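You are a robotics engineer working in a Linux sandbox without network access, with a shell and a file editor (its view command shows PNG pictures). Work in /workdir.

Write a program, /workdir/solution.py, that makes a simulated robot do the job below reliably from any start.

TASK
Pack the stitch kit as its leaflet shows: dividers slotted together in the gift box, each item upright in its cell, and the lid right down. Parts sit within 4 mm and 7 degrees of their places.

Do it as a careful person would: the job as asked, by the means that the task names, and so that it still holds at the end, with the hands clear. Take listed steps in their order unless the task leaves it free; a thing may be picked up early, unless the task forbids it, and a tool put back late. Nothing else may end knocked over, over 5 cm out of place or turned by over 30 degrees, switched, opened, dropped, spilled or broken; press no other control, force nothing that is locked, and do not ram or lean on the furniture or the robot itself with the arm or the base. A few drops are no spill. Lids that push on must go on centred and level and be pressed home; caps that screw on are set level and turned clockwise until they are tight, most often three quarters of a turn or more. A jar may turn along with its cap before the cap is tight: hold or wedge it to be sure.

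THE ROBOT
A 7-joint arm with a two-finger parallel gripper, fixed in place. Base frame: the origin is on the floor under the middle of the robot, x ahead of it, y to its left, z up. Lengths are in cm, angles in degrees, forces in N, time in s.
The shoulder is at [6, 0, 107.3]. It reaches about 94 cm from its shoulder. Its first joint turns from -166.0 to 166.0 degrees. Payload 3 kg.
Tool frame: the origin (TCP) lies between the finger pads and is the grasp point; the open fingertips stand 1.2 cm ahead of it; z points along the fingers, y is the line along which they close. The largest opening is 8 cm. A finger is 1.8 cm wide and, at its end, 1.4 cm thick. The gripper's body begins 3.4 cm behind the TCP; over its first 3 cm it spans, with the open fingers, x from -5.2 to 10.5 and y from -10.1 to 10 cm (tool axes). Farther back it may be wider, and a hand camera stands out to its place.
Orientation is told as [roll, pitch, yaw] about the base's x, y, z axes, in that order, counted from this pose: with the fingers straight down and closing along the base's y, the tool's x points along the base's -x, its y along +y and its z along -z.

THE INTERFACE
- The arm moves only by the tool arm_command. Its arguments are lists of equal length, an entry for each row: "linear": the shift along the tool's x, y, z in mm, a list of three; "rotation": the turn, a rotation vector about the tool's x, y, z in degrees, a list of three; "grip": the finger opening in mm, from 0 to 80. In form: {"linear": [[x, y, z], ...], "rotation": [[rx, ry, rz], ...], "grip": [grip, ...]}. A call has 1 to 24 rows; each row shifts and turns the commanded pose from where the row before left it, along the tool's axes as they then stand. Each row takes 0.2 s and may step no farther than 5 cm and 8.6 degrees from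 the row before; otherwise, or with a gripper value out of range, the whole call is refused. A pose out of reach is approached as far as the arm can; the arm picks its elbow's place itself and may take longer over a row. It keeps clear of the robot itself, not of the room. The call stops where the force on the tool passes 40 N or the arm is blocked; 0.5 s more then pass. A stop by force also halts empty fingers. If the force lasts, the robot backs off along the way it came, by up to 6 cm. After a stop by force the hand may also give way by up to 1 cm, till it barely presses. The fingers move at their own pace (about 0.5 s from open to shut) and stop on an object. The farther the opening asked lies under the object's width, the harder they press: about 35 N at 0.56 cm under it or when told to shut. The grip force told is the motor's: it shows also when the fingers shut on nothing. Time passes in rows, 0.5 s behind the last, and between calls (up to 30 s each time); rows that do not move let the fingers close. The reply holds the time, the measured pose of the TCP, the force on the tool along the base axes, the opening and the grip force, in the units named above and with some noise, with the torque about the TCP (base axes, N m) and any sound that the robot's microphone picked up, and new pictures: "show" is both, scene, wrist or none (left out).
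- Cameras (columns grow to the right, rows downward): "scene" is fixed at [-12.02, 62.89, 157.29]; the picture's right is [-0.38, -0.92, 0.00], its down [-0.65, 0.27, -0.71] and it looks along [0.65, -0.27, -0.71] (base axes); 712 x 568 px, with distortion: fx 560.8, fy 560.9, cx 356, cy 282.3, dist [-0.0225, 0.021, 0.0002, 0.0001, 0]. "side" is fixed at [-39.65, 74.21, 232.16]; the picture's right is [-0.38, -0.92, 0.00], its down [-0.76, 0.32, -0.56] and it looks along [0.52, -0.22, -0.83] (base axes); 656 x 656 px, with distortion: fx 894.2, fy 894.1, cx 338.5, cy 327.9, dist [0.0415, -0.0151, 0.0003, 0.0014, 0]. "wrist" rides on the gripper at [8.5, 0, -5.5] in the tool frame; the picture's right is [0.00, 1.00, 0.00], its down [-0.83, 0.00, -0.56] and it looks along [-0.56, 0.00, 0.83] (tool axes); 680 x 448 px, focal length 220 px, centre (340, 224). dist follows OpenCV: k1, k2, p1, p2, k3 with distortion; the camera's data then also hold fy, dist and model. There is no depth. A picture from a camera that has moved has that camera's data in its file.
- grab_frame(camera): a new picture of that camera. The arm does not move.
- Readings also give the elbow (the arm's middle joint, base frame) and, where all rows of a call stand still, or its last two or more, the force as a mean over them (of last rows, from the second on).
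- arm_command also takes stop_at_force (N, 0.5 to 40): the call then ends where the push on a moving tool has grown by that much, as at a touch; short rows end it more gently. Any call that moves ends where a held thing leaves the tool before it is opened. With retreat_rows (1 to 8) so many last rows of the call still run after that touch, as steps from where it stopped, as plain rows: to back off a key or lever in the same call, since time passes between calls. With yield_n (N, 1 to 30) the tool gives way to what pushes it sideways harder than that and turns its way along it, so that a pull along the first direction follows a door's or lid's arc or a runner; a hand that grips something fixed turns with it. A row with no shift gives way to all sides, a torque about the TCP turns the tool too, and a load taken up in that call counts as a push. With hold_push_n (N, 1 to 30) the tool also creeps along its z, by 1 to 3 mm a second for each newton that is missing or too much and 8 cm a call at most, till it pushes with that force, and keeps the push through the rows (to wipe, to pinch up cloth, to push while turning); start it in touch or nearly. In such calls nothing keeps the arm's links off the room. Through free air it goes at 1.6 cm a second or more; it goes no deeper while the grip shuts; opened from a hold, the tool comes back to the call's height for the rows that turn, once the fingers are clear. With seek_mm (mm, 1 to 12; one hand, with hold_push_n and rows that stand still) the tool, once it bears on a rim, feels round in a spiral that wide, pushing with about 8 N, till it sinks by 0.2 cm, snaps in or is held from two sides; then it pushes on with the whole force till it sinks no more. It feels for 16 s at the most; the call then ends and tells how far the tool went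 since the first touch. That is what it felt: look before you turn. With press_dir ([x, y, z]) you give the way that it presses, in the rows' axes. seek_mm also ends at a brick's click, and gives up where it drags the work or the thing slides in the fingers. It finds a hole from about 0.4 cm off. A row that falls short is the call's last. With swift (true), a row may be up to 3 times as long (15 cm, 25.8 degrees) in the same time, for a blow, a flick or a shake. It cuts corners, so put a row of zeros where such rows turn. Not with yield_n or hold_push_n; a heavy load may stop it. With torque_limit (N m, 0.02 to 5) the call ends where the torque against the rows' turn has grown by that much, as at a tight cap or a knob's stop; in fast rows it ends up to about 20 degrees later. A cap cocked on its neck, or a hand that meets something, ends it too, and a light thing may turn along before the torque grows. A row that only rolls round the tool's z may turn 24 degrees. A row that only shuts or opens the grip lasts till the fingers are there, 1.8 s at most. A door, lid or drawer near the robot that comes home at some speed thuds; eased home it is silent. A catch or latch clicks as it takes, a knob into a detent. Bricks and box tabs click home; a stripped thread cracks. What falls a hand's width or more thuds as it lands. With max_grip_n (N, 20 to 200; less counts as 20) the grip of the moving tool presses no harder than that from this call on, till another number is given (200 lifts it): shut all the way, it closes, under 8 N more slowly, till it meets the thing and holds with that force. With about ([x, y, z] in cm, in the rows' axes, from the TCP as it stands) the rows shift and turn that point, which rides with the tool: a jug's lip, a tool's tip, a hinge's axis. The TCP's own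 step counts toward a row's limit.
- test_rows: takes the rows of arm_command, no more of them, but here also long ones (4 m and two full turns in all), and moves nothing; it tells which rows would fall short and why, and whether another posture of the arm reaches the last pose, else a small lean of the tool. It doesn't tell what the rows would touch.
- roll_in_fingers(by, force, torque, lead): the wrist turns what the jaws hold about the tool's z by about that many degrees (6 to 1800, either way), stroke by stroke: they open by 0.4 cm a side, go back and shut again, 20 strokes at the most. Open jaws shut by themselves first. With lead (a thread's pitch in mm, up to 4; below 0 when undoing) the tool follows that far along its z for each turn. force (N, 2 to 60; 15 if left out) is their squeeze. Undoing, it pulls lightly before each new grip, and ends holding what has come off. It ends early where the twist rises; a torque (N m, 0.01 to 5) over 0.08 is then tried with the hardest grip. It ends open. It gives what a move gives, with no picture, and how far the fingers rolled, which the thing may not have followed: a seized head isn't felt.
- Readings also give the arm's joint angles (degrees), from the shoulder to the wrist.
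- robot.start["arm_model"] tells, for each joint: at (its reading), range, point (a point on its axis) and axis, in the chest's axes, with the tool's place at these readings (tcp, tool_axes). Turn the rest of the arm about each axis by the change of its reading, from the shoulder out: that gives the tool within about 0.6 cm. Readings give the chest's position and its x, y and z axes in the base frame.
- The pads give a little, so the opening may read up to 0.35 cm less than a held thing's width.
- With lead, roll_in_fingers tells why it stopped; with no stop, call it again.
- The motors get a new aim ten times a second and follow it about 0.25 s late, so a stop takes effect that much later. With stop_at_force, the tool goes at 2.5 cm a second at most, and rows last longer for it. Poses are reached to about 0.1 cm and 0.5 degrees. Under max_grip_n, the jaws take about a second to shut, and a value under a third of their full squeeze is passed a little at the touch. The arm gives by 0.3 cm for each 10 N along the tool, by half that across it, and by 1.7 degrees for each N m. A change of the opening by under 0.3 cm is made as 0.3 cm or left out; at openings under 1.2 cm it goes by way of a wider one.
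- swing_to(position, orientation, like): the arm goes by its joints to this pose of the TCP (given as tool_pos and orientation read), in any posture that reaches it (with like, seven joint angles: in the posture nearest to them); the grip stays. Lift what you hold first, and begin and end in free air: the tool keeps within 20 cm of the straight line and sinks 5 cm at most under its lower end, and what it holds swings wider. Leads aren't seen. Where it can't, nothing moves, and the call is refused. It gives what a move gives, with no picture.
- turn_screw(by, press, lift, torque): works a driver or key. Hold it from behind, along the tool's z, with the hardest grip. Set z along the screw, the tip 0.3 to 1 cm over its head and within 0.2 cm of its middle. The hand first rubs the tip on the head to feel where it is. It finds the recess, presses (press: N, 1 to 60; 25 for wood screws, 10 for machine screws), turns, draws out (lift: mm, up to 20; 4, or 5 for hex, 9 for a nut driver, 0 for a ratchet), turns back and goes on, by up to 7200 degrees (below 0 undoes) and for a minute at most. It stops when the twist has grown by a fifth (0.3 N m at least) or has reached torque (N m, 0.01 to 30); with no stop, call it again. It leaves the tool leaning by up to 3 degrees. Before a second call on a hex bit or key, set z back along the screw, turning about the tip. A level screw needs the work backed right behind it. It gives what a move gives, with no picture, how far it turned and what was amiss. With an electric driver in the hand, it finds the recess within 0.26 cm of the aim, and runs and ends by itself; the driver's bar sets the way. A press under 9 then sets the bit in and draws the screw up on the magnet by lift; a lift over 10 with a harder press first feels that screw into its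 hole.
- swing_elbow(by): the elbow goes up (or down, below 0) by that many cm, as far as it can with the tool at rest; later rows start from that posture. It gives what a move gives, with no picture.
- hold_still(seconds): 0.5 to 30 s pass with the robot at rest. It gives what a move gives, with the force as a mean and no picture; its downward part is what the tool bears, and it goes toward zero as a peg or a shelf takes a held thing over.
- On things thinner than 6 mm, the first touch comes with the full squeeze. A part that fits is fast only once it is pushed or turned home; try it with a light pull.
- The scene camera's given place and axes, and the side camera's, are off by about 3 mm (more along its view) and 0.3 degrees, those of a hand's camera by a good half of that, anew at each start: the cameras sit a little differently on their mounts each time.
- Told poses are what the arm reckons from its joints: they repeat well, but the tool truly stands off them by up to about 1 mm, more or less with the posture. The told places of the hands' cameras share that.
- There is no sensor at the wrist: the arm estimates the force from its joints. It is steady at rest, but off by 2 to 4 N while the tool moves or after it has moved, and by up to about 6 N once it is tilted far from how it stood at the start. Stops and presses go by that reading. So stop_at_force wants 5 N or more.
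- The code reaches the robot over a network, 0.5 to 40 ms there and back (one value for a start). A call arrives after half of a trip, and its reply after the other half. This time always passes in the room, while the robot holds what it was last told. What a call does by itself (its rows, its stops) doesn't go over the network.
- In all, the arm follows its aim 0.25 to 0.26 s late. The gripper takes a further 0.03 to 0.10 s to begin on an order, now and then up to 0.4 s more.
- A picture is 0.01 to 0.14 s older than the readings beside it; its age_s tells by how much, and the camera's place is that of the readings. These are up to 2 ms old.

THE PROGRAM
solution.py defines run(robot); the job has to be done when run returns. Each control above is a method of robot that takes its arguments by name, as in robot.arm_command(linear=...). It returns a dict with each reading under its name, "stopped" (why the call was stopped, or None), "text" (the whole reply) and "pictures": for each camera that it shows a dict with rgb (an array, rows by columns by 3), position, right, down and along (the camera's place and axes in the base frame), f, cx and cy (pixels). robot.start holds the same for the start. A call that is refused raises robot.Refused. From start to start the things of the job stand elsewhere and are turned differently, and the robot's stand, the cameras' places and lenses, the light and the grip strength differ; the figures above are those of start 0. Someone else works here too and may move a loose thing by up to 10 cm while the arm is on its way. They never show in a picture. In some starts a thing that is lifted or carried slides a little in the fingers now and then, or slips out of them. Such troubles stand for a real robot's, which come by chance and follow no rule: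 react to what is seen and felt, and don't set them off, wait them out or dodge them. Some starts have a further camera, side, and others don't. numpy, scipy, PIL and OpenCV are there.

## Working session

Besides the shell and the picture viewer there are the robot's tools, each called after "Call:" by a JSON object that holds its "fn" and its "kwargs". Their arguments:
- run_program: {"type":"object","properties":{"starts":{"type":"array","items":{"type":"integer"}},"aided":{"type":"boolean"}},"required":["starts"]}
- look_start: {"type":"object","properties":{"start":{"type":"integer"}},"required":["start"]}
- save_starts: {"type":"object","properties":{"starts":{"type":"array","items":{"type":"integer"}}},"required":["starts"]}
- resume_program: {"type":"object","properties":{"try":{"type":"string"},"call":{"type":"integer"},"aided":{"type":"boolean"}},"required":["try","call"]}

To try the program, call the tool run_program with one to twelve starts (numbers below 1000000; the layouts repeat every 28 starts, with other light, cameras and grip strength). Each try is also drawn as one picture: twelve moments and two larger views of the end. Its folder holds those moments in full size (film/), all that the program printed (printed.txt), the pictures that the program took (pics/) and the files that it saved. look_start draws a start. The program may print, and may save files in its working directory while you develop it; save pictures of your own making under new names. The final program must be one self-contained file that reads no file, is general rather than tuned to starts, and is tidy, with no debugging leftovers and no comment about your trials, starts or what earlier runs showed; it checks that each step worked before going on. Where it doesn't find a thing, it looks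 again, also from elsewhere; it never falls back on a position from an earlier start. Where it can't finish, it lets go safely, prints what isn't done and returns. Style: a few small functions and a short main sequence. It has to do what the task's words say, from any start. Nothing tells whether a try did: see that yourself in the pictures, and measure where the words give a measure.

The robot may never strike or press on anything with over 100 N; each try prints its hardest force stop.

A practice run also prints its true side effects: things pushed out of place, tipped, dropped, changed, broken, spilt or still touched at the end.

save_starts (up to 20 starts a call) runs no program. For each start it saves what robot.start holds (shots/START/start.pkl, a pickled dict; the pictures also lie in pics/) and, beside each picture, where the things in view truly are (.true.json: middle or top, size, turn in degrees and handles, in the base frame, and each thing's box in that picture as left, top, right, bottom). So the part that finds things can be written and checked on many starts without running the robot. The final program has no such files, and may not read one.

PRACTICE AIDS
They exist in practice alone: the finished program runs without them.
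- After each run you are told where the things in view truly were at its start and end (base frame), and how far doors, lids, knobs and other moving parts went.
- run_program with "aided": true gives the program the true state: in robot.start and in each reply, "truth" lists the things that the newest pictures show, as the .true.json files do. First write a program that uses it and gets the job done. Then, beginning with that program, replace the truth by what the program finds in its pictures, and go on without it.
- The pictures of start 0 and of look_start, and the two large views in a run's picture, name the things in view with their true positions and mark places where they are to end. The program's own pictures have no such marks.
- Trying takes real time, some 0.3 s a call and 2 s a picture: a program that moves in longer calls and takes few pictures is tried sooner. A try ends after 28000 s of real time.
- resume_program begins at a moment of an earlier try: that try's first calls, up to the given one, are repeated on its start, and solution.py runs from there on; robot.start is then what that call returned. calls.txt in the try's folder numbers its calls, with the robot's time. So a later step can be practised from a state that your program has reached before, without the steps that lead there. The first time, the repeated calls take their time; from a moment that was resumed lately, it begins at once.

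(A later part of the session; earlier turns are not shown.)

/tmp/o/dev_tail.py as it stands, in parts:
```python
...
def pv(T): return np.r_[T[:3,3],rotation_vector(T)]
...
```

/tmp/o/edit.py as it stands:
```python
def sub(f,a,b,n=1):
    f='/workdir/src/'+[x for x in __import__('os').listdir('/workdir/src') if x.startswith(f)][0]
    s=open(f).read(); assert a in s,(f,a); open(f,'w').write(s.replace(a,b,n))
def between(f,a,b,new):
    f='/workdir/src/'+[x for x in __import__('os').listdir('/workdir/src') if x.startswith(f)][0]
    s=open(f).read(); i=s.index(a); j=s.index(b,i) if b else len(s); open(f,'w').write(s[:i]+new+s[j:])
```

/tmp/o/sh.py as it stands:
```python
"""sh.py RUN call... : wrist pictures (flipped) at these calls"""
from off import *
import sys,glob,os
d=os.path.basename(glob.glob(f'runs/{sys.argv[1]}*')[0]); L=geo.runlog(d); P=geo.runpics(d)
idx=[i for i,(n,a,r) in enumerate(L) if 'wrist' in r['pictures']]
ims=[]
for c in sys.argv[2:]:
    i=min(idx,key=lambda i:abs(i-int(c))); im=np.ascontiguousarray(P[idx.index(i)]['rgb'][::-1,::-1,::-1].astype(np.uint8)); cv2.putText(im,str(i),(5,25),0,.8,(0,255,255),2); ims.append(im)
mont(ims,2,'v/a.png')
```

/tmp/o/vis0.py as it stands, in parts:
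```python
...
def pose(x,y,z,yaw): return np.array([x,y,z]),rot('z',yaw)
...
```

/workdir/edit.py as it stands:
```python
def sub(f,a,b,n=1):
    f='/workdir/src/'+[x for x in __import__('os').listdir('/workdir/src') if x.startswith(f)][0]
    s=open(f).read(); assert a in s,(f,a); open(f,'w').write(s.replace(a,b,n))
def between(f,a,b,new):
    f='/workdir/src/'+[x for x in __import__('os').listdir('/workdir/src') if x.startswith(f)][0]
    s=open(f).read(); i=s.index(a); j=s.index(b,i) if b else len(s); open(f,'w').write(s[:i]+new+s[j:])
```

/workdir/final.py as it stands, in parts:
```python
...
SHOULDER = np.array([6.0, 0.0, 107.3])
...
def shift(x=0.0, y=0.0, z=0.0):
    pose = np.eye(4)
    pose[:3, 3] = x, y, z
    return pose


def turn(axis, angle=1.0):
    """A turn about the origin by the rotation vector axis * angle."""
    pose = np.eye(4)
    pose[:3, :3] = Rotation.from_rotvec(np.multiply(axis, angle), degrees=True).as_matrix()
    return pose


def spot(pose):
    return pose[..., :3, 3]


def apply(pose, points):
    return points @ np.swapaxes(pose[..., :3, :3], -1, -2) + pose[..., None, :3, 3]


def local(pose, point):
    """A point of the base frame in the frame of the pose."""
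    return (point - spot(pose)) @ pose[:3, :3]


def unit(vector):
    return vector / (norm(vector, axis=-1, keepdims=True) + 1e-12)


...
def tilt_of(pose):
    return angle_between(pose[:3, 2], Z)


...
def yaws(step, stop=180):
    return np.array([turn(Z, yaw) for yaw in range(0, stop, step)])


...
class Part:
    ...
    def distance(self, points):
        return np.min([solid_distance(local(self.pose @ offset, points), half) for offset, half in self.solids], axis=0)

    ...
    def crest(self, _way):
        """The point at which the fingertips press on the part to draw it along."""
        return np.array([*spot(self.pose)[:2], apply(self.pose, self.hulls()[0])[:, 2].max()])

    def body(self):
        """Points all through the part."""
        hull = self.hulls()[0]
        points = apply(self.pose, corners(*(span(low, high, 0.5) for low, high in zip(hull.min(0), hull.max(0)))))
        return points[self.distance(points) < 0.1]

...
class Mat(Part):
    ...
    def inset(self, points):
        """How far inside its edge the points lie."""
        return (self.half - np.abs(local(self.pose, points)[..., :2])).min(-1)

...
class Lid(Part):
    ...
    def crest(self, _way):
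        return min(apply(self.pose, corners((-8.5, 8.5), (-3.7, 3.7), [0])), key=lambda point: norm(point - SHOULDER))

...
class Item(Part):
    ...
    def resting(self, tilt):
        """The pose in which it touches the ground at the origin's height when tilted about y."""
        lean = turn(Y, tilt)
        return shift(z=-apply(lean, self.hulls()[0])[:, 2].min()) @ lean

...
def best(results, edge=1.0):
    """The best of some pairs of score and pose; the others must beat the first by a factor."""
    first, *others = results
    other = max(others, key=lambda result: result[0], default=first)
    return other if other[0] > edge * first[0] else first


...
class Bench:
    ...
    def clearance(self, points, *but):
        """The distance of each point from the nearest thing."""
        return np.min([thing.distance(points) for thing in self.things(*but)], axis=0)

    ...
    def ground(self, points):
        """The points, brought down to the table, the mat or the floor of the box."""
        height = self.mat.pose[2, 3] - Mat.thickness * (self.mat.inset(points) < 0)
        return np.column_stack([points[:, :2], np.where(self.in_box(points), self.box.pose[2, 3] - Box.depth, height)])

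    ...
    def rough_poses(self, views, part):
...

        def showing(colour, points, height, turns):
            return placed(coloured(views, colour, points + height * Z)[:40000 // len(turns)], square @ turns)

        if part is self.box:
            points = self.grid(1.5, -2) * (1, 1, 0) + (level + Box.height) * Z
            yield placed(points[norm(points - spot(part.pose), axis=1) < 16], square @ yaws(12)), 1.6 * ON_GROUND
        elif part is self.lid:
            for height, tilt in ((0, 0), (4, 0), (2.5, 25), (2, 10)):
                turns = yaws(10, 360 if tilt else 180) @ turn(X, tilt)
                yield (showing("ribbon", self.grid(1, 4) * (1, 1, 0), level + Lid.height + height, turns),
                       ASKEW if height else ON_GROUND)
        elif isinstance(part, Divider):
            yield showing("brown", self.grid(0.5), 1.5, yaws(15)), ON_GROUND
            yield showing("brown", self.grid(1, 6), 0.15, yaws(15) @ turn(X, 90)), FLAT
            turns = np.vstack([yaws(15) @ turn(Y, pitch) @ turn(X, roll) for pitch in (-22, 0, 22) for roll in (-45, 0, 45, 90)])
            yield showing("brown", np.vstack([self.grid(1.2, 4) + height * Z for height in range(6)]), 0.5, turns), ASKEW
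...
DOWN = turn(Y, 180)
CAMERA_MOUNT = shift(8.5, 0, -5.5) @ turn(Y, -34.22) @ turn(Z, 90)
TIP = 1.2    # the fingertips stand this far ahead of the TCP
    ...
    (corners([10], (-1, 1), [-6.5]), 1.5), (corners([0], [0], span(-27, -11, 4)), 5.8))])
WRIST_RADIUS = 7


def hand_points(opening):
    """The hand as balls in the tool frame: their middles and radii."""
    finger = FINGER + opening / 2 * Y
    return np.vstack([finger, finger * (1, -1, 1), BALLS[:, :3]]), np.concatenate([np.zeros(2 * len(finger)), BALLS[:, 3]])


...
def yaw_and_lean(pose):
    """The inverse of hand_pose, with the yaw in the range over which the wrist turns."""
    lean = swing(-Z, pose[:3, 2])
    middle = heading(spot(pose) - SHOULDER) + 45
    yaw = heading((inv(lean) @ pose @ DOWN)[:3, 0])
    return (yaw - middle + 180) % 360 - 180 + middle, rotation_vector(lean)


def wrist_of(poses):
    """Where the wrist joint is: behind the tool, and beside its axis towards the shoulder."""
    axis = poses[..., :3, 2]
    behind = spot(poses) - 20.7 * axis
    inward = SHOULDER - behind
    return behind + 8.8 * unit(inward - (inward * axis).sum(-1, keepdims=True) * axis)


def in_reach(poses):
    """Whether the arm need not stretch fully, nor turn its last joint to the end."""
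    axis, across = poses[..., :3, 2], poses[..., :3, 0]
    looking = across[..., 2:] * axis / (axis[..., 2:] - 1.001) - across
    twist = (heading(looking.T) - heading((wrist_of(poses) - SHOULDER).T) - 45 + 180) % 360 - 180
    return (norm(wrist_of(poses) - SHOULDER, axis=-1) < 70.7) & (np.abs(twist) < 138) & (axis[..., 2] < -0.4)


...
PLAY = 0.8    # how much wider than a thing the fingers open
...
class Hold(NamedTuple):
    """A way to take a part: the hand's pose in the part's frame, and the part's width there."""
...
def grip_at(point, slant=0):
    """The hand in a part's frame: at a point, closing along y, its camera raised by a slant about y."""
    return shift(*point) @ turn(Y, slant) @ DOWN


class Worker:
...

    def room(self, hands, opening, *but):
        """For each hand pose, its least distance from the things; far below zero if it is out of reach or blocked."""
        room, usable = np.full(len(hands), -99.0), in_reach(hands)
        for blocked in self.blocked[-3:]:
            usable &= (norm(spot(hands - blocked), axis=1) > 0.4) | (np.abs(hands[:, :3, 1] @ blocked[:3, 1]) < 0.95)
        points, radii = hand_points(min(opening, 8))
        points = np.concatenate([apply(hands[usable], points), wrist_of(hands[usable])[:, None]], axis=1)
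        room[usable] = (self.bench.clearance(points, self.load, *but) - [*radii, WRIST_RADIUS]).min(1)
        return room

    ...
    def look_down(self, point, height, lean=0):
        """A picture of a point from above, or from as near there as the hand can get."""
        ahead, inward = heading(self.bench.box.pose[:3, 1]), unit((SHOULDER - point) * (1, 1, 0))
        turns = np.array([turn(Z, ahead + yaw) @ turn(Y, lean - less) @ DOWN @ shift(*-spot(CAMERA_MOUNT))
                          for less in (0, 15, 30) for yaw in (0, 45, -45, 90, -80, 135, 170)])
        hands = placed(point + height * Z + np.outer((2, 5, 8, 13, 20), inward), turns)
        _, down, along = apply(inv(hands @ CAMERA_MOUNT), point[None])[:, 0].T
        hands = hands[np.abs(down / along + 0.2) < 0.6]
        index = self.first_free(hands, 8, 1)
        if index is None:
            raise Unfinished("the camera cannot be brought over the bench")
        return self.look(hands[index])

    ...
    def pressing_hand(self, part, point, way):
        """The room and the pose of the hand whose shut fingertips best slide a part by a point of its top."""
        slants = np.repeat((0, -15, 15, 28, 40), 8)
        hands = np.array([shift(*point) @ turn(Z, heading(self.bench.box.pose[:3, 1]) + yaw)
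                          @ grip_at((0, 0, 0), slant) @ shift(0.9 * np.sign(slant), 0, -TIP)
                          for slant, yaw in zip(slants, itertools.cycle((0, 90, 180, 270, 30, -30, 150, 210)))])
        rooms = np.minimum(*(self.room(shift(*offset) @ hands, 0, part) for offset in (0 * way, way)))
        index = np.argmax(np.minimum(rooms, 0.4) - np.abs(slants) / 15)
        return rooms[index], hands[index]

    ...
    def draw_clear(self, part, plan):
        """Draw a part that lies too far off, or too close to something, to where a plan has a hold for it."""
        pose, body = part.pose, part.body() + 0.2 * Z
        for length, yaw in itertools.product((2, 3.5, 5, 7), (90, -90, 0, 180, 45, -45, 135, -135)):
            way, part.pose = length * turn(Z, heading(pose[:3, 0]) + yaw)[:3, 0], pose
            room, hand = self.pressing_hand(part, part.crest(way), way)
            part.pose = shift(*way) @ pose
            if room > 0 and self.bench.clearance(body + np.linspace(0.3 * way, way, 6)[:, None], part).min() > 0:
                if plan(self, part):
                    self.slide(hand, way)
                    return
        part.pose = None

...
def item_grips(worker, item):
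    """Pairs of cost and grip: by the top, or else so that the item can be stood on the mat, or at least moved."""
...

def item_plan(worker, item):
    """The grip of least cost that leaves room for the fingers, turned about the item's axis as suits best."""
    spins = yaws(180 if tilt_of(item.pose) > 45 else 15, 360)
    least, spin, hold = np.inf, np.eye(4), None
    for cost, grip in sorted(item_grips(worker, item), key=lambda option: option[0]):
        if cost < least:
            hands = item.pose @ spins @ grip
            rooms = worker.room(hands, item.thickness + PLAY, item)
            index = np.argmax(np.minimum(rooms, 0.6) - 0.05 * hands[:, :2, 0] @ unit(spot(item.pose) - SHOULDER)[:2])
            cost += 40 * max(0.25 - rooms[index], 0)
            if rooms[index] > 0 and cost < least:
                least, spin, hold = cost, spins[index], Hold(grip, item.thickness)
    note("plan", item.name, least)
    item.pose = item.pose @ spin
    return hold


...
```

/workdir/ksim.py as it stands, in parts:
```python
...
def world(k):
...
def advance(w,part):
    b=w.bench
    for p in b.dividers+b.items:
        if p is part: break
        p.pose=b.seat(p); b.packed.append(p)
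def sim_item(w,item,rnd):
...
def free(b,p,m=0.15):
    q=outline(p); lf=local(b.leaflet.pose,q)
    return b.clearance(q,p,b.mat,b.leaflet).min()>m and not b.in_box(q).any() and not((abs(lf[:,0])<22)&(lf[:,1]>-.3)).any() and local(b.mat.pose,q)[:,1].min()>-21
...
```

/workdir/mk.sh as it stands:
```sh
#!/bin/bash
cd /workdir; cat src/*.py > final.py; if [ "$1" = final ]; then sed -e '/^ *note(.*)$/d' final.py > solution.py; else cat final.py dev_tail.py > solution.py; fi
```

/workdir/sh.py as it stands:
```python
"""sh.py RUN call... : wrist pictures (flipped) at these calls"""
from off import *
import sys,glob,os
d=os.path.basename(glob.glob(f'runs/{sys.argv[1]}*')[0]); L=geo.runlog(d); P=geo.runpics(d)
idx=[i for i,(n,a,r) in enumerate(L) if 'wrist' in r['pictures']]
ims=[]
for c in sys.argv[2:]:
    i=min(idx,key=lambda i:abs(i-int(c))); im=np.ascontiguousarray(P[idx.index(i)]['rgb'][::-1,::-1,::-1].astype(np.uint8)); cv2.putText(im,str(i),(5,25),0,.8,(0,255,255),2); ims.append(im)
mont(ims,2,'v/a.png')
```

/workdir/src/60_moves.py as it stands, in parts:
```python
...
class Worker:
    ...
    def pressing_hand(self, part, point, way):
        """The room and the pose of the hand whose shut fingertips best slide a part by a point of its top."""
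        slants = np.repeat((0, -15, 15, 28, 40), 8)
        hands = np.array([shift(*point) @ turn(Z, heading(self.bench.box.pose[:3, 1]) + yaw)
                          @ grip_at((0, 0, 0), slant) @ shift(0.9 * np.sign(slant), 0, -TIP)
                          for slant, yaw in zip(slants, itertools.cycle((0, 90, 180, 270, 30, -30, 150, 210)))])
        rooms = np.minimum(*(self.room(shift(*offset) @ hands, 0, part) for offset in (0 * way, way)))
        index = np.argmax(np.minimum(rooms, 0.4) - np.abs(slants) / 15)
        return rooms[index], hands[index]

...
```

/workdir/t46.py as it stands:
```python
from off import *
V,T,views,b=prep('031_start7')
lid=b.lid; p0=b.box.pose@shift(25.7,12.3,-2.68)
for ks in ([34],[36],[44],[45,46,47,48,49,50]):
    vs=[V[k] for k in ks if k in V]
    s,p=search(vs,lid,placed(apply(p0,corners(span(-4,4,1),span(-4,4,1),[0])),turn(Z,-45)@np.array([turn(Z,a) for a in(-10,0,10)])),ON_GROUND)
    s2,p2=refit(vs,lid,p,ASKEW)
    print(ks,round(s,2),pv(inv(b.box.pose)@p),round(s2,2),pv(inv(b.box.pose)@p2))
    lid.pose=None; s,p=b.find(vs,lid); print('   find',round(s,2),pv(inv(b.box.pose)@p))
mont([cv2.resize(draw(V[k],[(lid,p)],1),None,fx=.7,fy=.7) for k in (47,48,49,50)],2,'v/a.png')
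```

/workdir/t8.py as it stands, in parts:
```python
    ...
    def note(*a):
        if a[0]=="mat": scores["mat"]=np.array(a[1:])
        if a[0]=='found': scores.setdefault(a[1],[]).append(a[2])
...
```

View /workdir/v/a.png

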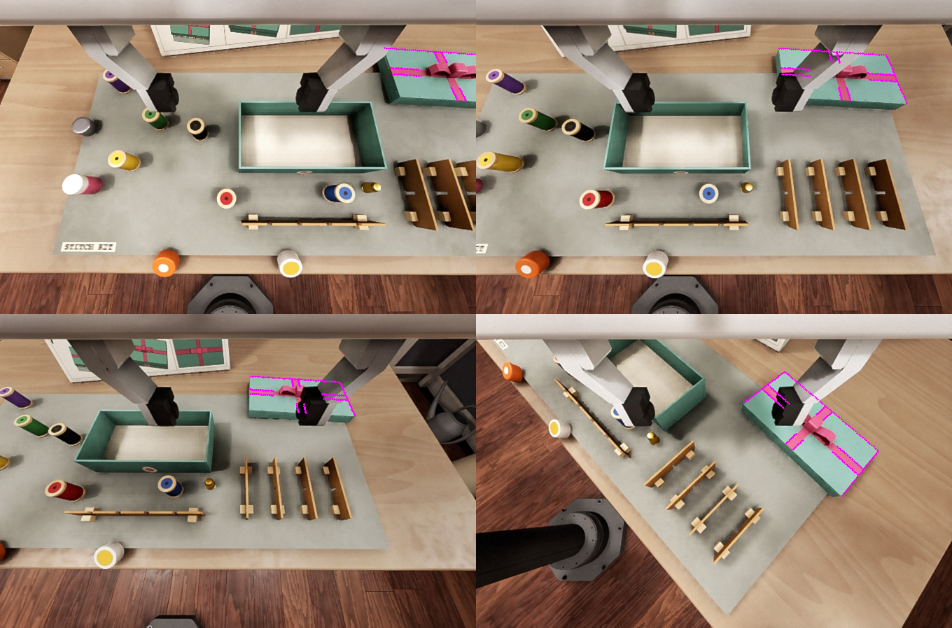

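```bash
cd /workdir && export OMP_NUM_THREADS=1 OPENBLAS_NUM_THREADS=1; python3 - <<'E'
from edit import *
sub('60','''        _, down, along = apply(inv(hands @ CAMERA_MOUNT), point[None])[:, 0].T
        hands = hands[np.abs(down / along + 0.2) < 0.6]
''','''        right, down, along = apply(inv(hands @ CAMERA_MOUNT), point[None])[:, 0].T
        hands = hands[np.argsort(np.hypot(right, down + 0.2 * along) > 0.6 * along, kind="stable")]
''')
sub('40','((0, 0), (4, 0), (2.5, 25), (2, 10))','((0, 0), (-0.1, 0), (4, 0), (2.5, 25), (2, 10))')
sub('50','''WRIST_RADIUS = 7
''','''WRIST_RADIUS = 7
EASY_REACH, FULL_REACH = 70.7, 71.85    # from the shoulder to the wrist
''')
sub('50','''def in_reach(poses):
    """Whether the arm need not stretch fully, nor turn its last joint to the end."""''','''def in_reach(poses, reach=EASY_REACH):
    """Whether the arm need not stretch too far, nor turn its last joint to the end."""''')
sub('50','axis=-1) < 70.7)','axis=-1) < reach)')
sub('60','def room(self, hands, opening, *but):','def room(self, hands, opening, *but, reach=EASY_REACH):')
sub('60','-99.0), in_reach(hands)','-99.0), in_reach(hands, reach)')
sub('60','''        pose, body = part.pose, part.body() + 0.2 * Z
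''','''        pose, body, mat = part.pose, part.body() + 0.2 * Z, self.bench.mat
        own = [part, mat] if mat.inset(spot(pose)) > 0 else [part]
''')
sub('60','''[:, None], part).min() > 0:''','''[:, None], *own).min() > 0:''')
between('70','def item_plan','    note("plan"','''def item_plan(worker, item):
    """The grip of least cost that leaves room for the fingers, turned about the item's axis as suits best."""
    spins = yaws(180 if tilt_of(item.pose) > 45 else 15, 360)
    options = sorted(item_grips(worker, item), key=lambda option: option[0])
    least, spin, hold = np.inf, np.eye(4), None
    for reach, (cost, grip) in itertools.product((EASY_REACH, FULL_REACH), options):
        cost += 100 * (reach - EASY_REACH)
        if cost < least:
            hands = item.pose @ spins @ grip
            rooms = worker.room(hands, item.thickness + PLAY, item, reach=reach)
            index = np.argmax(np.minimum(rooms, 0.6) - 0.05 * hands[:, :2, 0] @ unit(spot(item.pose) - SHOULDER)[:2])
            cost += 40 * max(0.25 - rooms[index], 0)
            if rooms[index] > 0 and cost < least:
                least, spin, hold = cost, spins[index], Hold(grip, item.thickness)
''')
E
./mk.sh; cat > t47.py <<'E'
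from ksim import *
rnd=np.random.default_rng(0)
for k,nm,c,tilt in [(10,'pin tin',(-29.83,21.79),0),(0,'tape',(-15.6,17.92),0),(0,'tape',(-28.65,17.69),0),(13,'red',(-31.02,22.53),0),(8,'bead',(-30.6,23.58),1),(27,'red',(-20.82,21.93),1),(12,'black',(-31.14,18.48),0),(6,'red',(-37.5,12.66),0)]:
    w=world(k); b=w.bench; p=[x for x in b.items if nm in x.name][0]; advance(w,p)
    p.pose=shift(*b.ground(apply(b.box.pose,np.array([[*c,0]])))[0])@turn(Z,30)@p.resting(p.lying*tilt); d=norm(spot(p.pose)-SHOULDER)
    print(k,nm,round(d,1),sim_item(w,p,rnd),w.log)
E
python3 t47.py; python3 t46.py
```

```text
10 pin tin 94.9 noplan []
0 tape 94.2 ok [[0.6, 1.0, 36.0], ('put', np.int64(0)), [0.0, 1.3, -0.0]]
0 tape 95.6 noplan []
13 red 94.6 ok [[0.4, 0.3, 48.0], ('put', np.int64(0)), [0.0, 2.4, -0.0]]
8 bead 94.5 noplan []
27 red 88.7 noplan []
12 black 95.2 ok [[0.7, 0.7, 48.0], ('put', np.int64(0)), [0.0, 2.4, -0.0]]
6 red 95.7 ok [[0.8, 2.1, 54.0], ('put', np.int64(5)), [0.0, 2.4, -0.0]]
[34] 0.34 [29.82 13.92 -2.68 -0.    0.   -0.07] 0.76 [29.98 13.54 -2.94 -4.3   1.64 -2.74]
   find 0.64 [29.98 13.54 -2.94 -4.3   1.66 -2.75]
[36] 0.37 [29.88 13.85 -2.69 -0.    0.   -0.6 ] 0.79 [30.   13.52 -2.93 -4.39  1.62 -2.79]
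   find 0.67 [30.   13.52 -2.93 -4.39  1.62 -2.79]
[44] 0.34 [30.01 13.41 -2.65 -0.    0.   -3.15] 0.76 [29.99 13.53 -2.95 -4.3   1.68 -2.76]
   find 0.64 [29.99 13.54 -2.95 -4.3   1.68 -2.76]
[45, 46, 47, 48, 49, 50] 0.38 [29.86 13.39 -2.67 -0.    0.   -4.25] 0.86 [29.92 13.47 -2.8  -4.21  1.84 -2.67]
   find 0.73 [ 29.92  13.47  -2.8    2.84   6.52 177.18]
```

```bash
cd /workdir && export OMP_NUM_THREADS=1 OPENBLAS_NUM_THREADS=1; cat > t48.py <<'E'
from ksim import *
w=world(10); b=w.bench; p=[x for x in b.items if 'pin' in x.name][0]; advance(w,p)
p.pose=shift(54.3,75.1,74.85); print(spot(p.pose), b.ground(spot(p.pose)[None]))
R=[]
pts,rad=hand_points(4.1)
for cost,g in item_grips(w,p):
    H=p.pose@yaws(15,360)@g; d=norm(wrist_of(H)-SHOULDER,axis=1); ok=in_reach(H,73)
    for h,x,o in zip(H,d,ok):
        if x<72.1: R.append((round(x,2),o,S.pv(g@DOWN)[[0,2,4]],round(yaw_and_lean(h)[0]),round((b.leaflet.distance(apply(h,pts))-rad).min(),2),round((b.mat.distance(apply(h,pts))-rad).min(),2)))
for r in sorted(R,key=lambda r:r[0]):
    if r[-1]>-.05: print(r)
E
python3 t48.py
```

```text
[54.3  75.1  74.85] [[54.3 75.1 74. ]]
(np.float64(71.44), np.True_, array([ 0.74,  1.12, 48.  ]), 240, np.float64(-1.13), np.float64(-0.0))
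(np.float64(71.47), np.True_, array([ 0.74,  1.12, 48.  ]), 225, np.float64(-0.98), np.float64(-0.0))
(np.float64(71.54), np.False_, array([ 0.74,  1.12, 48.  ]), 255, np.float64(-1.18), np.float64(-0.0))
(np.float64(71.62), np.True_, array([ 0.67,  1.19, 42.  ]), 240, np.float64(-1.14), np.float64(0.55))
(np.float64(71.69), np.True_, array([ 0.67,  0.97, 42.  ]), 240, np.float64(-1.14), np.float64(0.32))
(np.float64(71.73), np.True_, array([ 0.67,  1.19, 42.  ]), 225, np.float64(-1.06), np.float64(0.55))
(np.float64(71.76), np.True_, array([ 0.67,  0.74, 42.  ]), 240, np.float64(-1.14), np.float64(0.1))
(np.float64(71.8), np.True_, array([ 0.67,  0.97, 42.  ]), 225, np.float64(-1.17), np.float64(0.32))
(np.float64(71.86), np.True_, array([ 0.67,  0.74, 42.  ]), 225, np.float64(-1.18), np.float64(0.1))
(np.float64(71.87), np.False_, array([ 0.67,  1.19, 42.  ]), 255, np.float64(-1.2), np.float64(0.55))
(np.float64(71.9), np.True_, array([ 0.74,  1.12, 48.  ]), 210, np.float64(-0.36), np.float64(-0.0))
(np.float64(71.94), np.False_, array([ 0.67,  0.97, 42.  ]), 255, np.float64(-1.2), np.float64(0.32))
(np.float64(72.01), np.False_, array([ 0.67,  0.74, 42.  ]), 255, np.float64(-1.2), np.float64(0.1))
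(np.float64(72.05), np.True_, array([ 0.33,  0.82, 42.  ]), 240, np.float64(-1.15), np.float64(0.18))
```

```bash
cd /workdir && export OMP_NUM_THREADS=1 OPENBLAS_NUM_THREADS=1; python3 - <<'E'
from edit import *
sub('60','''self.room(shift(*offset) @ hands, 0, part) for offset''','''self.room(shift(*offset) @ hands, 0, part, reach=FULL_REACH) for offset''')
E
./mk.sh; time python3 t47.py; cat > t49.py <<'E'
"""lying items anywhere: does the plan get them in?"""
from ksim import *
import time,collections
rnd=np.random.default_rng(int(sys.argv[1])); t0=time.time(); C=collections.Counter()
while time.time()-t0<float(sys.argv[2]):
    k=rnd.integers(28); w=world(k); b=w.bench; p=b.items[rnd.integers(11)]
    advance(w,p)
    c=b.ground(apply(b.mat.pose,np.array([[rnd.uniform(-42,25),rnd.uniform(-20,20),0]])))[0]
    p.pose=shift(*c)@turn(Z,rnd.uniform(0,360))@p.resting(p.lying if p.half_height>1 or rnd.random()<.2 else 0)
    if not(free(b,p) and (abs(b.mat.inset(c))>2 or b.mat.inset(c)>.5)): continue
    at=spot(p.pose).copy(); r=sim_item(w,p,rnd); C[r]+=1; C['n%d'%sum(x[0]=='put' for x in w.log if x!='drag')]+=1; C['drag']+='drag' in w.log
    if r!='ok' or ('put',None) in w.log: print(k,p.name,r,'dist',round(norm(at-SHOULDER),1),local(b.box.pose,at),w.log[:6],flush=True)
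print(C)
E
python3 t49.py 1 400 > t45a.out & python3 t49.py 2 400 > t45b.out; wait; cat t45a.out t45b.out | sed 's/np.int64//g' | cut -c1-220
```

```text
10 pin tin 94.9 noplan []
0 tape 94.2 ok [[0.6, 1.0, 36.0], ('put', np.int64(0)), [0.0, 1.3, -0.0]]
0 tape 95.6 noplan []
13 red 94.6 ok [[0.4, 0.3, 48.0], ('put', np.int64(0)), [0.0, 2.4, -0.0]]
8 bead 94.5 ok [([1.0, -1.7, 0.0], 40), 'drag', [0.4, -0.3, 132.0], ('put', np.int64(0)), [-0.6, 1.5, -36.0], ('put', np.int64(0)), [0.0, 2.3, -0.0]]
27 red 88.7 noplan []
12 black 95.2 ok [[0.7, 0.7, 48.0], ('put', np.int64(0)), [0.0, 2.4, -0.0]]
6 red 95.7 ok [[0.8, 2.1, 54.0], ('put', np.int64(5)), [0.0, 2.4, -0.0]]
21 black spool noplan dist 87.9 [18.08 18.06 -4.11] []
11 red spool noplan dist 82.8 [13.05  5.75 -3.21] []
25 thimble noplan dist 79.9 [-18.62  17.69  -4.67] []
6 yellow spool noplan dist 88.5 [ 6.76 12.3  -3.21] []
26 purple spool noplan dist 89.1 [-10.25  17.73  -4.11] []
Counter({'ok': 226, 'n1': 134, 'n0': 57, 'n2': 40, 'drag': 14, 'noplan': 5})
12 pin tin noplan dist 98.5 [23.85 14.63 -2.95] []
9 yellow spool noplan dist 90.8 [-19.36  17.62  -4.11] []
25 blue spool noplan dist 80.2 [-16.94  18.26  -4.11] []
Counter({'ok': 238, 'n1': 134, 'n0': 63, 'n2': 44, 'drag': 15, 'noplan': 3})
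real	0m15.835s
user	0m15.474s
sys	0m0.295s
```

```bash
cd /workdir && export OMP_NUM_THREADS=1 OPENBLAS_NUM_THREADS=1; cat > t48.py <<'E'
from ksim import *
w=world(10); b=w.bench; p=[x for x in b.items if 'pin' in x.name][0]; advance(w,p)
p.pose=pose=shift(54.3,75.1,74.85)
for yaw in range(135,300,45):
  for L in (2,3.5):
    way=L*turn(Z,yaw)[:3,0]; p.pose=pose; r,h=w.pressing_hand(p,p.crest(way),way); body=p.body()+.2*Z
    c=b.clearance(body+np.linspace(.3*way,way,6)[:,None],p).min(); p.pose=shift(*way)@pose
    print(yaw,L,round(r,2),yaw_and_lean(h),round(c,2),item_plan(w,p) is not None)
for s in (36,40,44):
  for y in (195,225,240):
    h=shift(54.3,75.1,75.7)@turn(Z,y)@grip_at((0,0,0),s)@shift(.9,0,-TIP); pts,rad=hand_points(0); dd=b.leaflet.distance(apply(h,pts))-rad
    print(s,y,norm(wrist_of(h)-SHOULDER).round(2),in_reach(h,73),dd.min().round(2),pts[dd.argmin()])
E
python3 t48.py
```

```text
135 2 -99.0 (np.float64(44.96999999994269), array([0., 0., 0.])) 0.2 False
135 3.5 -99.0 (np.float64(44.96999999994269), array([0., 0., 0.])) 0.2 False
180 2 -99.0 (np.float64(44.96999999994269), array([0., 0., 0.])) 0.2 True
180 3.5 -99.0 (np.float64(44.96999999994269), array([0., 0., 0.])) 0.2 True
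225 2 -99.0 (np.float64(44.96999999994269), array([0., 0., 0.])) 0.2 True
225 3.5 -99.0 (np.float64(44.96999999994269), array([0., 0., 0.])) 0.2 True
270 2 -99.0 (np.float64(44.96999999994269), array([0., 0., 0.])) -0.32 True
270 3.5 -99.0 (np.float64(44.96999999994269), array([0., 0., 0.])) -0.48 True
36 195 74.44 False -0.29 [ 9.8 -1.6 -4.8]
36 225 72.58 True -0.45 [ 9.8  1.6 -4.8]
36 240 72.44 True 0.61 [ 9.8  1.6 -4.8]
40 195 73.97 False 0.4 [0.9 1.4 1.2]
40 225 72.09 True 0.41 [ 9.8  1.6 -4.8]
40 240 71.97 True 0.75 [ 9.8  1.6 -4.8]
44 195 73.58 False 0.45 [0.9 1.4 1.2]
44 225 71.73 True 0.79 [0.9 1.4 1.2]
44 240 71.65 True 0.86 [ 0.95  1.7  -1.  ]
```

```bash
cd /workdir && export OMP_NUM_THREADS=1 OPENBLAS_NUM_THREADS=1; sed -i 's/np.repeat((0, -15, 15, 28, 40), 8)/np.repeat((0, -15, 15, 28, 38, 48), 8)/' src/60_moves.py; ./mk.sh; python3 t47.py
```

```text
10 pin tin 94.9 ok [([-1.7, -1.0, 0.0], 48), 'drag', [0.6, 1.0, 36.0], ('put', np.int64(0)), [0.0, 1.3, -0.0]]
0 tape 94.2 ok [[0.6, 1.0, 36.0], ('put', np.int64(0)), [0.0, 1.3, -0.0]]
0 tape 95.6 noplan []
13 red 94.6 ok [[0.4, 0.3, 48.0], ('put', np.int64(0)), [0.0, 2.4, -0.0]]
8 bead 94.5 ok [([1.0, -1.7, 0.0], 48), 'drag', [0.4, -0.3, 132.0], ('put', np.int64(0)), [-0.6, 1.5, -36.0], ('put', np.int64(0)), [0.0, 2.3, -0.0]]
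27 red 88.7 noplan []
12 black 95.2 ok [[0.7, 0.7, 48.0], ('put', np.int64(0)), [0.0, 2.4, -0.0]]
6 red 95.7 ok [[0.8, 2.1, 54.0], ('put', np.int64(5)), [0.0, 2.4, -0.0]]
```

Call:
{"fn": "run_program", "kwargs": {"starts": [66,60], "aided": true}}

```text
start 66: the program ran to its end; ended at 393 s after 122 calls; force stops 0; side effects: kit beads on the floor; picture: runs/032_start66/film.png
truly, at the start (base frame, cm): teal gift box middle [59.8, 38.5, 77.2], turned -45.0 degrees; long divider middle [50.2, 29.0, 76.4], turned -45.0 degrees; short divider middle [65.8, 19.8, 76.4], turned 45.0 degrees; short divider middle [69.4, 16.1, 76.4], turned 45.0 degrees; short divider middle [73.1, 12.4, 76.4], turned 45.0 degrees; short divider middle [76.8, 8.8, 76.4], turned 45.0 degrees; red thread spool middle [28.7, 58.3, 76.8], turned 143.0 degrees; yellow thread spool middle [31.1, 65.8, 76.8], turned 12.0 degrees; green thread spool middle [51.1, 64.1, 76.8], turned 136.0 degrees; blue thread spool middle [38.0, 68.8, 76.8], turned -76.0 degrees; purple thread spool middle [49.5, 52.7, 76.8], turned 149.0 degrees; black thread spool middle [42.6, 45.2, 76.8], turned 149.0 degrees; pink bead pot middle [43.1, 29.5, 76.7], turned 57.0 degrees; brass thimble middle [41.3, 50.6, 76.0], turned 65.0 degrees; orange tape measure middle [22.4, 52.0, 75.7], turned -81.0 degrees; silver pin tin middle [49.1, 72.0, 75.5], turned 142.0 degrees
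truly, at the end (base frame, cm): teal gift box middle [54.1, 25.9, 78.4], turned -28.0 degrees; long divider middle [54.1, 25.9, 78.0], turned -28.0 degrees; short divider middle [56.0, 24.9, 77.9], turned 62.0 degrees; short divider middle [59.6, 22.9, 80.0], turned 61.0 degrees; short divider middle [52.2, 26.9, 78.1], turned 60.0 degrees; short divider middle [52.8, 21.9, 80.2], turned -28.0 degrees; red thread spool middle [28.7, 58.3, 76.8], turned 143.0 degrees; yellow thread spool middle [31.1, 65.8, 76.8], turned 12.0 degrees; green thread spool middle [51.1, 64.1, 76.8], turned 136.0 degrees; blue thread spool middle [38.0, 68.8, 76.8], turned -76.0 degrees; purple thread spool middle [49.5, 52.7, 76.8], turned 149.0 degrees; black thread spool middle [42.6, 45.3, 76.8], turned 149.0 degrees; pink bead pot middle [26.2, 7.2, 1.8], turned 137.0 degrees; brass thimble middle [41.3, 50.6, 76.0], turned 65.0 degrees; orange tape measure middle [22.4, 52.0, 75.7], turned -81.0 degrees; silver pin tin middle [49.1, 72.1, 75.5], turned 143.0 degrees
Not finished, as the gift box cannot be found. Not packed: lid, short divider, purple spool, blue spool, green spool, yellow spool, red spool, pin tin, tape measure, thimble, bead pot, black spool, white tin

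start 60: the program ran to its end; ended at 580 s after 185 calls; force stops 0; side effects: none; picture: runs/032_start60/film.png
truly, at the start (base frame, cm): teal gift box middle [63.3, 27.9, 77.2], turned -45.0 degrees; long divider middle [53.7, 18.4, 76.4], turned -45.0 degrees; short divider middle [69.3, 9.2, 76.4], turned 45.0 degrees; short divider middle [73.0, 5.5, 76.4], turned 45.0 degrees; short divider middle [76.7, 1.8, 76.4], turned 45.0 degrees; short divider middle [80.3, -1.9, 76.4], turned 45.0 degrees; red thread spool middle [56.9, 60.3, 75.4], turned -43.0 degrees; yellow thread spool middle [40.2, 55.6, 76.8], turned -72.0 degrees; green thread spool middle [58.8, 48.8, 76.8], turned 157.0 degrees; blue thread spool middle [68.4, 13.3, 76.8], turned 147.0 degrees; purple thread spool middle [26.9, 45.4, 76.8], turned -139.0 degrees; black thread spool middle [43.4, 51.5, 76.8], turned -7.0 degrees; pink bead pot middle [48.4, 55.4, 76.7], turned -14.0 degrees; brass thimble middle [46.6, 32.4, 76.0], turned -32.0 degrees; orange tape measure middle [41.5, 40.5, 75.7], turned -160.0 degrees; silver pin tin middle [32.7, 46.7, 75.7], turned -172.0 degrees
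truly, at the end (base frame, cm): teal gift box middle [63.6, 28.2, 77.2], turned -46.0 degrees; long divider middle [63.6, 28.2, 76.8], turned -46.0 degrees; short divider middle [59.2, 32.9, 76.8], turned 45.0 degrees; short divider middle [68.1, 23.6, 76.8], turned 44.0 degrees; short divider middle [62.1, 29.8, 76.8], turned 44.0 degrees; short divider middle [65.1, 26.7, 76.8], turned 44.0 degrees; red thread spool middle [56.9, 60.3, 75.4], turned -43.0 degrees; yellow thread spool middle [62.5, 33.1, 77.2], turned -102.0 degrees; green thread spool middle [65.5, 30.1, 77.2], turned 158.0 degrees; blue thread spool middle [68.5, 27.1, 77.2], turned -152.0 degrees; purple thread spool middle [71.6, 24.0, 77.2], turned -153.0 degrees; black thread spool middle [43.4, 51.5, 76.8], turned -7.0 degrees; pink bead pot middle [48.4, 55.4, 76.7], turned -14.0 degrees; brass thimble middle [46.6, 32.4, 76.0], turned -32.0 degrees; orange tape measure middle [41.5, 40.5, 75.7], turned -160.0 degrees; silver pin tin middle [32.7, 46.7, 75.7], turned -172.0 degrees
Not finished, as the red spool cannot be seen well. Not packed: lid, red spool, pin tin, tape measure, thimble, bead pot, black spool, white tin
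```

```bash
cd /workdir && export OMP_NUM_THREADS=1 OPENBLAS_NUM_THREADS=1; python3 summ.py 032 | grep -v "in hand long" | cut -c1-200; python3 fin.py 032
```

```text
== 032_start60 186 calls Not finished, as the red spool cannot be seen well. Not packed: lid, red spool, pin tin, tape measure, thimble, bead pot, black spool, white tin
 [9] found red spool 0.61 [-27.39 18.44 -4.17] 90.00 ERR 0.1 truetilt 90
 [9] found white tin 0.74 [ 2.75 -19.23 -3.95] 29.30
 [136] plan red spool 77.50
 [139] follow red spool 0.24 [ 0.03 -0.01 0.25 0.13 0 0 ]
 [139] then 0.24 [ 0.03 -0.01 0.25 0.13 0 0 ]
 [145] found red spool 0.59 [-27.58 17.68 -4.18] 90.00
 [145] plan red spool 77.50
 [148] follow red spool 0.26 [ 0.02 0.01 0.26 -0.5 0 0. ]
 [148] then 0.26 [ 0.02 0.01 0.26 -0.5 0 0. ]
 [154] found red spool 0.58 [-27.55 17.66 -4.16] 90.00
 [154] plan red spool 77.50
 [157] follow red spool 0.25 [-0.23 -0.01 -0.26 -0.39 0 0 ]
 [157] then 0.25 [-0.23 -0.01 -0.26 -0.39 0 0 ]
 [163] found red spool 0.60 [-27.56 17.67 -4.16] 90.00
 [163] plan red spool 77.50
 [166] follow red spool 0.23 [-0.22 0 -0.26 -0.41 0 0 ]
 [166] then 0.23 [-0.22 0 -0.26 -0.41 0 0 ]
 [172] found red spool 0.58 [-27.57 17.66 -4.17] 90.00
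 [172] plan red spool 77.50
 [175] follow red spool 0.24 [-0.08 -0.02 0.29 -0.22 0 0 ]
 [175] then 0.24 [-0.08 -0.02 0.29 -0.22 0 0 ]
 [181] found red spool 0.58 [-27.57 17.67 -4.18] 90.00
 [181] plan red spool 77.50
 [184] follow red spool 0.26 [-0.01 -0.01 0.27 -0.25 0 0. ]
 [184] then 0.26 [-0.01 -0.01 0.27 -0.25 0 0. ]
== 032_start66 123 calls Not finished, as the gift box cannot be found. Not packed: lid, short divider, purple spool, blue spool, green spool, yellow spool, red spool, pin tin, tape measure, thimble, 
 [9] found pin tin 0.46 [-31.27 16.15 -4.24] 24.75 ERR 0.2 truetilt 31
 [83] slot 2.89 -0.07 [ 0.01 -0.04 -2.89 -0.1 0.11 0.08]
 [84]   truth: teal gift box moved [-0.5  0.3  2.5] tilt 13 yaw -47.0
 [85] heard: thud
 [85]   truth: teal gift box moved [ -6.1 -13.5   0.4] tilt 34 yaw -27.0
 [85]   truth: pink bead pot moved [-16.9 -22.3 -74.9] tilt 180 yaw 137.0
 [86] put down short divider 4.30 0 [ 52.62 21.6 76.39 0 0 -45.04]
 [86]   truth: teal gift box moved [ 0.1 -0.2 -0.6] tilt 27 yaw -27.0
 [87]   truth: teal gift box moved [ 0.5  0.5 -1.1] tilt 3 yaw -28.0
 [91] follow short divider 0.20 [ -0.78 0.02 -0.34 -177.32 -3.52 -2.64]
 [91] then 0.45 [ 3.48 6.04 -2.88 1.9 1.78 107.19]
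 [98] follow gift box 0.00 [-0.03 0.25 0 0 0 -0.33]
 [98] then 0.06 [-2.39 12.99 -0.03 0 0 59.11]
 [99] follow gift box 0.01 [-0.02 0.7 0 0 0 -2.45]
 [99] then 0.06 [-1.07 13.7 -0.01 0 0 58.57]
 [105] follow gift box 0.03 [ 0.31 -1.19 0 0. 0 1.92]
 [105] then 0.25 [ 5.03 -13.22 0.36 0 0 16.58]
 [105] found pin tin 0.35 [-33.46 16.05 -4.56] 48.12
 [111] follow gift box 0.02 [-0.55 -1.17 0 0 0 1.05]
 [111] then 0.25 [ 5.09 -13.17 0.27 0 0 16.62]
 [111] found white tin 0.48 [-31.32 15.55 -4.19] 37.66
 [111] found pin tin 0.34 [ 13.92 -13.58 -3.83] 0.00
 [117] follow gift box 0.02 [-0.05 -0.98 -0.01 0 0. 1.36]
 [117] then 0.22 [ 5.01 -13.59 0.19 0 0 17.81]
 [117] found pin tin 0.53 [-31.56 15.76 -4.1 ] 31.53
 [117] found white tin 0.37 [ -7.11 -10.99 -3.66] 0.00
 [119] put down short divider 2.73 None [ 59.53 22.64 77.97 -0.68 4.69 -118.14]
032_start60 15 parts; worst [(39.64, 'black spool'), (31.19, 'pin tin'), (28.87, 'tape measure')] tilt 90 yaw 1.0
032_start66 15 parts; worst [(81.45, 'bead pot'), (47.51, 'blue spool'), (46.65, 'pin tin')] tilt 65 yaw 18.0
```

```bash
cd /workdir && export OMP_NUM_THREADS=1 OPENBLAS_NUM_THREADS=1; grep -E "^\[(7[2-9]|8[0-5])\]" runs/032_start66/notes.txt | sed 's/  */ /g' | cut -c1-210; cat tb.py; python3 tb.py 032_start66 divider 78 84 | cut -c1-200 | tail -40; python3 sh.py 032_start66 78 80
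```

```text
[73] follow gift box 0.75 [ 0.09 0.11 0.01 -0. -0. -0.34]
[73] then 0.75 [ 0.09 0.11 0.01 -0. -0. -0.34]
[73] inspect short divider 0.58 [ 0.11 -0.04 0.03 3.17 0. 0.21]
[74] follow short divider 0.57 [ 0.1 0.05 -0. 0. 0. -0. ]
[76] take short divider -0.01 [ 2.6 0. 1.3 0. -0. 0. ] [ 78.67 10.67 77.74 68.7 -166.37 0. ]
[77] closed 0.23
[79] held short divider 0.27 0.32 [ 0.08 0.01 -0.01 0. -0.03 -0.02] 
[79] follow gift box 0.75 [-0.01 -0. -0.05 -0. 0. -0.11]
[79] then 0.75 [-0.01 -0. -0.05 -0. 0. -0.11]
[81] held short divider 0.27 0.39 [-0.03 -0. -0.01 -0. -0.06 -0.01] 
[81] follow gift box 0.51 [-0.01 0.03 0.01 -0. -0. 0.06]
[81] then 0.51 [-0.01 0.03 0.01 -0. -0. 0.06]
[81] follow long divider 0.63 [ 0.12 0.01 0.02 -0. -0. 0.04]
[83] STOP stopped in row 4: the force on the tool changed by as much as was asked; the commanded pose now lies on the row's line, as far along as the tool got F=[-1.0, 0.9, -0.6] z=[57.44, 45.04, 80.96]
[83] slot 2.89 -0.07 [ 0.01 -0.04 -2.89 -0.1 0.11 0.08]
[85] heard: thud
[85] held short divider 0.27 0.23 [ 0.01 -0.01 0.04 0. -0.12 0.79] 
import geo,sys,numpy as np,glob,os
d=os.path.basename(glob.glob(f'runs/{sys.argv[1]}*')[0]); L=geo.runlog(d); last={}
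a,b=(int(sys.argv[3]),int(sys.argv[4])) if len(sys.argv)>3 else (0,999)
for i,(n,k,r) in enumerate(L):
    for j,x in enumerate(r.get('truth') or []):
        if sys.argv[2] in x['name'] and a<=i<=b:
            s=(x['centre'],x['yaw'],x['tilt'])
            if s not in last.get('all',[]): print(i,x['name'],*s,'tool',r.get('tool_pos'),r.get('gripper_width'),r.get('ft_force')); last.setdefault('all',[]).append(s)
78 long divider [60.1, 38.5, 76.8] -45.0 0 tool [78.62, 10.65, 81.2] 0.23 [-1.8, 0.7, -0.1]
78 short divider [61.7, 37.0, 76.8] 45.0 0 tool [78.62, 10.65, 81.2] 0.23 [-1.8, 0.7, -0.1]
78 short divider [64.7, 33.9, 76.8] 44.0 0 tool [78.62, 10.65, 81.2] 0.23 [-1.8, 0.7, -0.1]
78 short divider [58.6, 40.1, 76.8] 45.0 4 tool [78.62, 10.65, 81.2] 0.23 [-1.8, 0.7, -0.1]
78 short divider [76.7, 8.7, 79.9] 45.0 1 tool [78.62, 10.65, 81.2] 0.23 [-1.8, 0.7, -0.1]
79 short divider [55.5, 43.3, 81.6] 67.0 7 tool [56.49, 45.63, 83.45] 0.23 [-0.5, 0.9, 0.5]
80 short divider [55.5, 43.2, 80.0] 67.0 7 tool [56.51, 45.52, 81.86] 0.23 [-2.3, 1.3, 1.0]
81 long divider [60.1, 38.6, 76.8] -45.0 0 tool [57.32, 44.94, 81.64] 0.23 [-1.2, 0.9, -0.6]
81 short divider [55.5, 43.1, 79.8] 45.0 7 tool [57.32, 44.94, 81.64] 0.23 [-1.2, 0.9, -0.6]
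82 long divider [60.2, 38.6, 76.8] -46.0 0 tool [57.41, 45.02, 81.28] 0.23 [-2.0, 0.3, -0.6]
82 short divider [61.7, 37.1, 76.8] 45.0 0 tool [57.41, 45.02, 81.28] 0.23 [-2.0, 0.3, -0.6]
82 short divider [64.7, 34.0, 76.8] 44.0 0 tool [57.41, 45.02, 81.28] 0.23 [-2.0, 0.3, -0.6]
82 short divider [58.6, 40.2, 76.8] 44.0 4 tool [57.41, 45.02, 81.28] 0.23 [-2.0, 0.3, -0.6]
82 short divider [55.6, 43.2, 79.5] 45.0 7 tool [57.41, 45.02, 81.28] 0.23 [-2.0, 0.3, -0.6]
83 long divider [60.2, 38.7, 76.8] -46.0 0 tool [57.44, 45.04, 80.96] 0.23 [-1.0, 0.9, -0.6]
83 short divider [55.6, 43.2, 79.1] 45.0 7 tool [57.44, 45.04, 80.96] 0.23 [-1.0, 0.9, -0.6]
84 long divider [59.6, 39.1, 79.3] -47.0 13 tool [57.43, 45.03, 84.89] 0.23 [-2.0, 0.2, -1.2]
84 short divider [61.1, 37.5, 78.8] 44.0 14 tool [57.43, 45.03, 84.89] 0.23 [-2.0, 0.2, -1.2]
84 short divider [63.9, 34.5, 77.8] 43.0 14 tool [57.43, 45.03, 84.89] 0.23 [-2.0, 0.2, -1.2]
84 short divider [58.2, 40.6, 79.8] 44.0 18 tool [57.43, 45.03, 84.89] 0.23 [-2.0, 0.2, -1.2]
84 short divider [55.6, 43.2, 83.1] 45.0 7 tool [57.43, 45.03, 84.89] 0.23 [-2.0, 0.2, -1.2]
```

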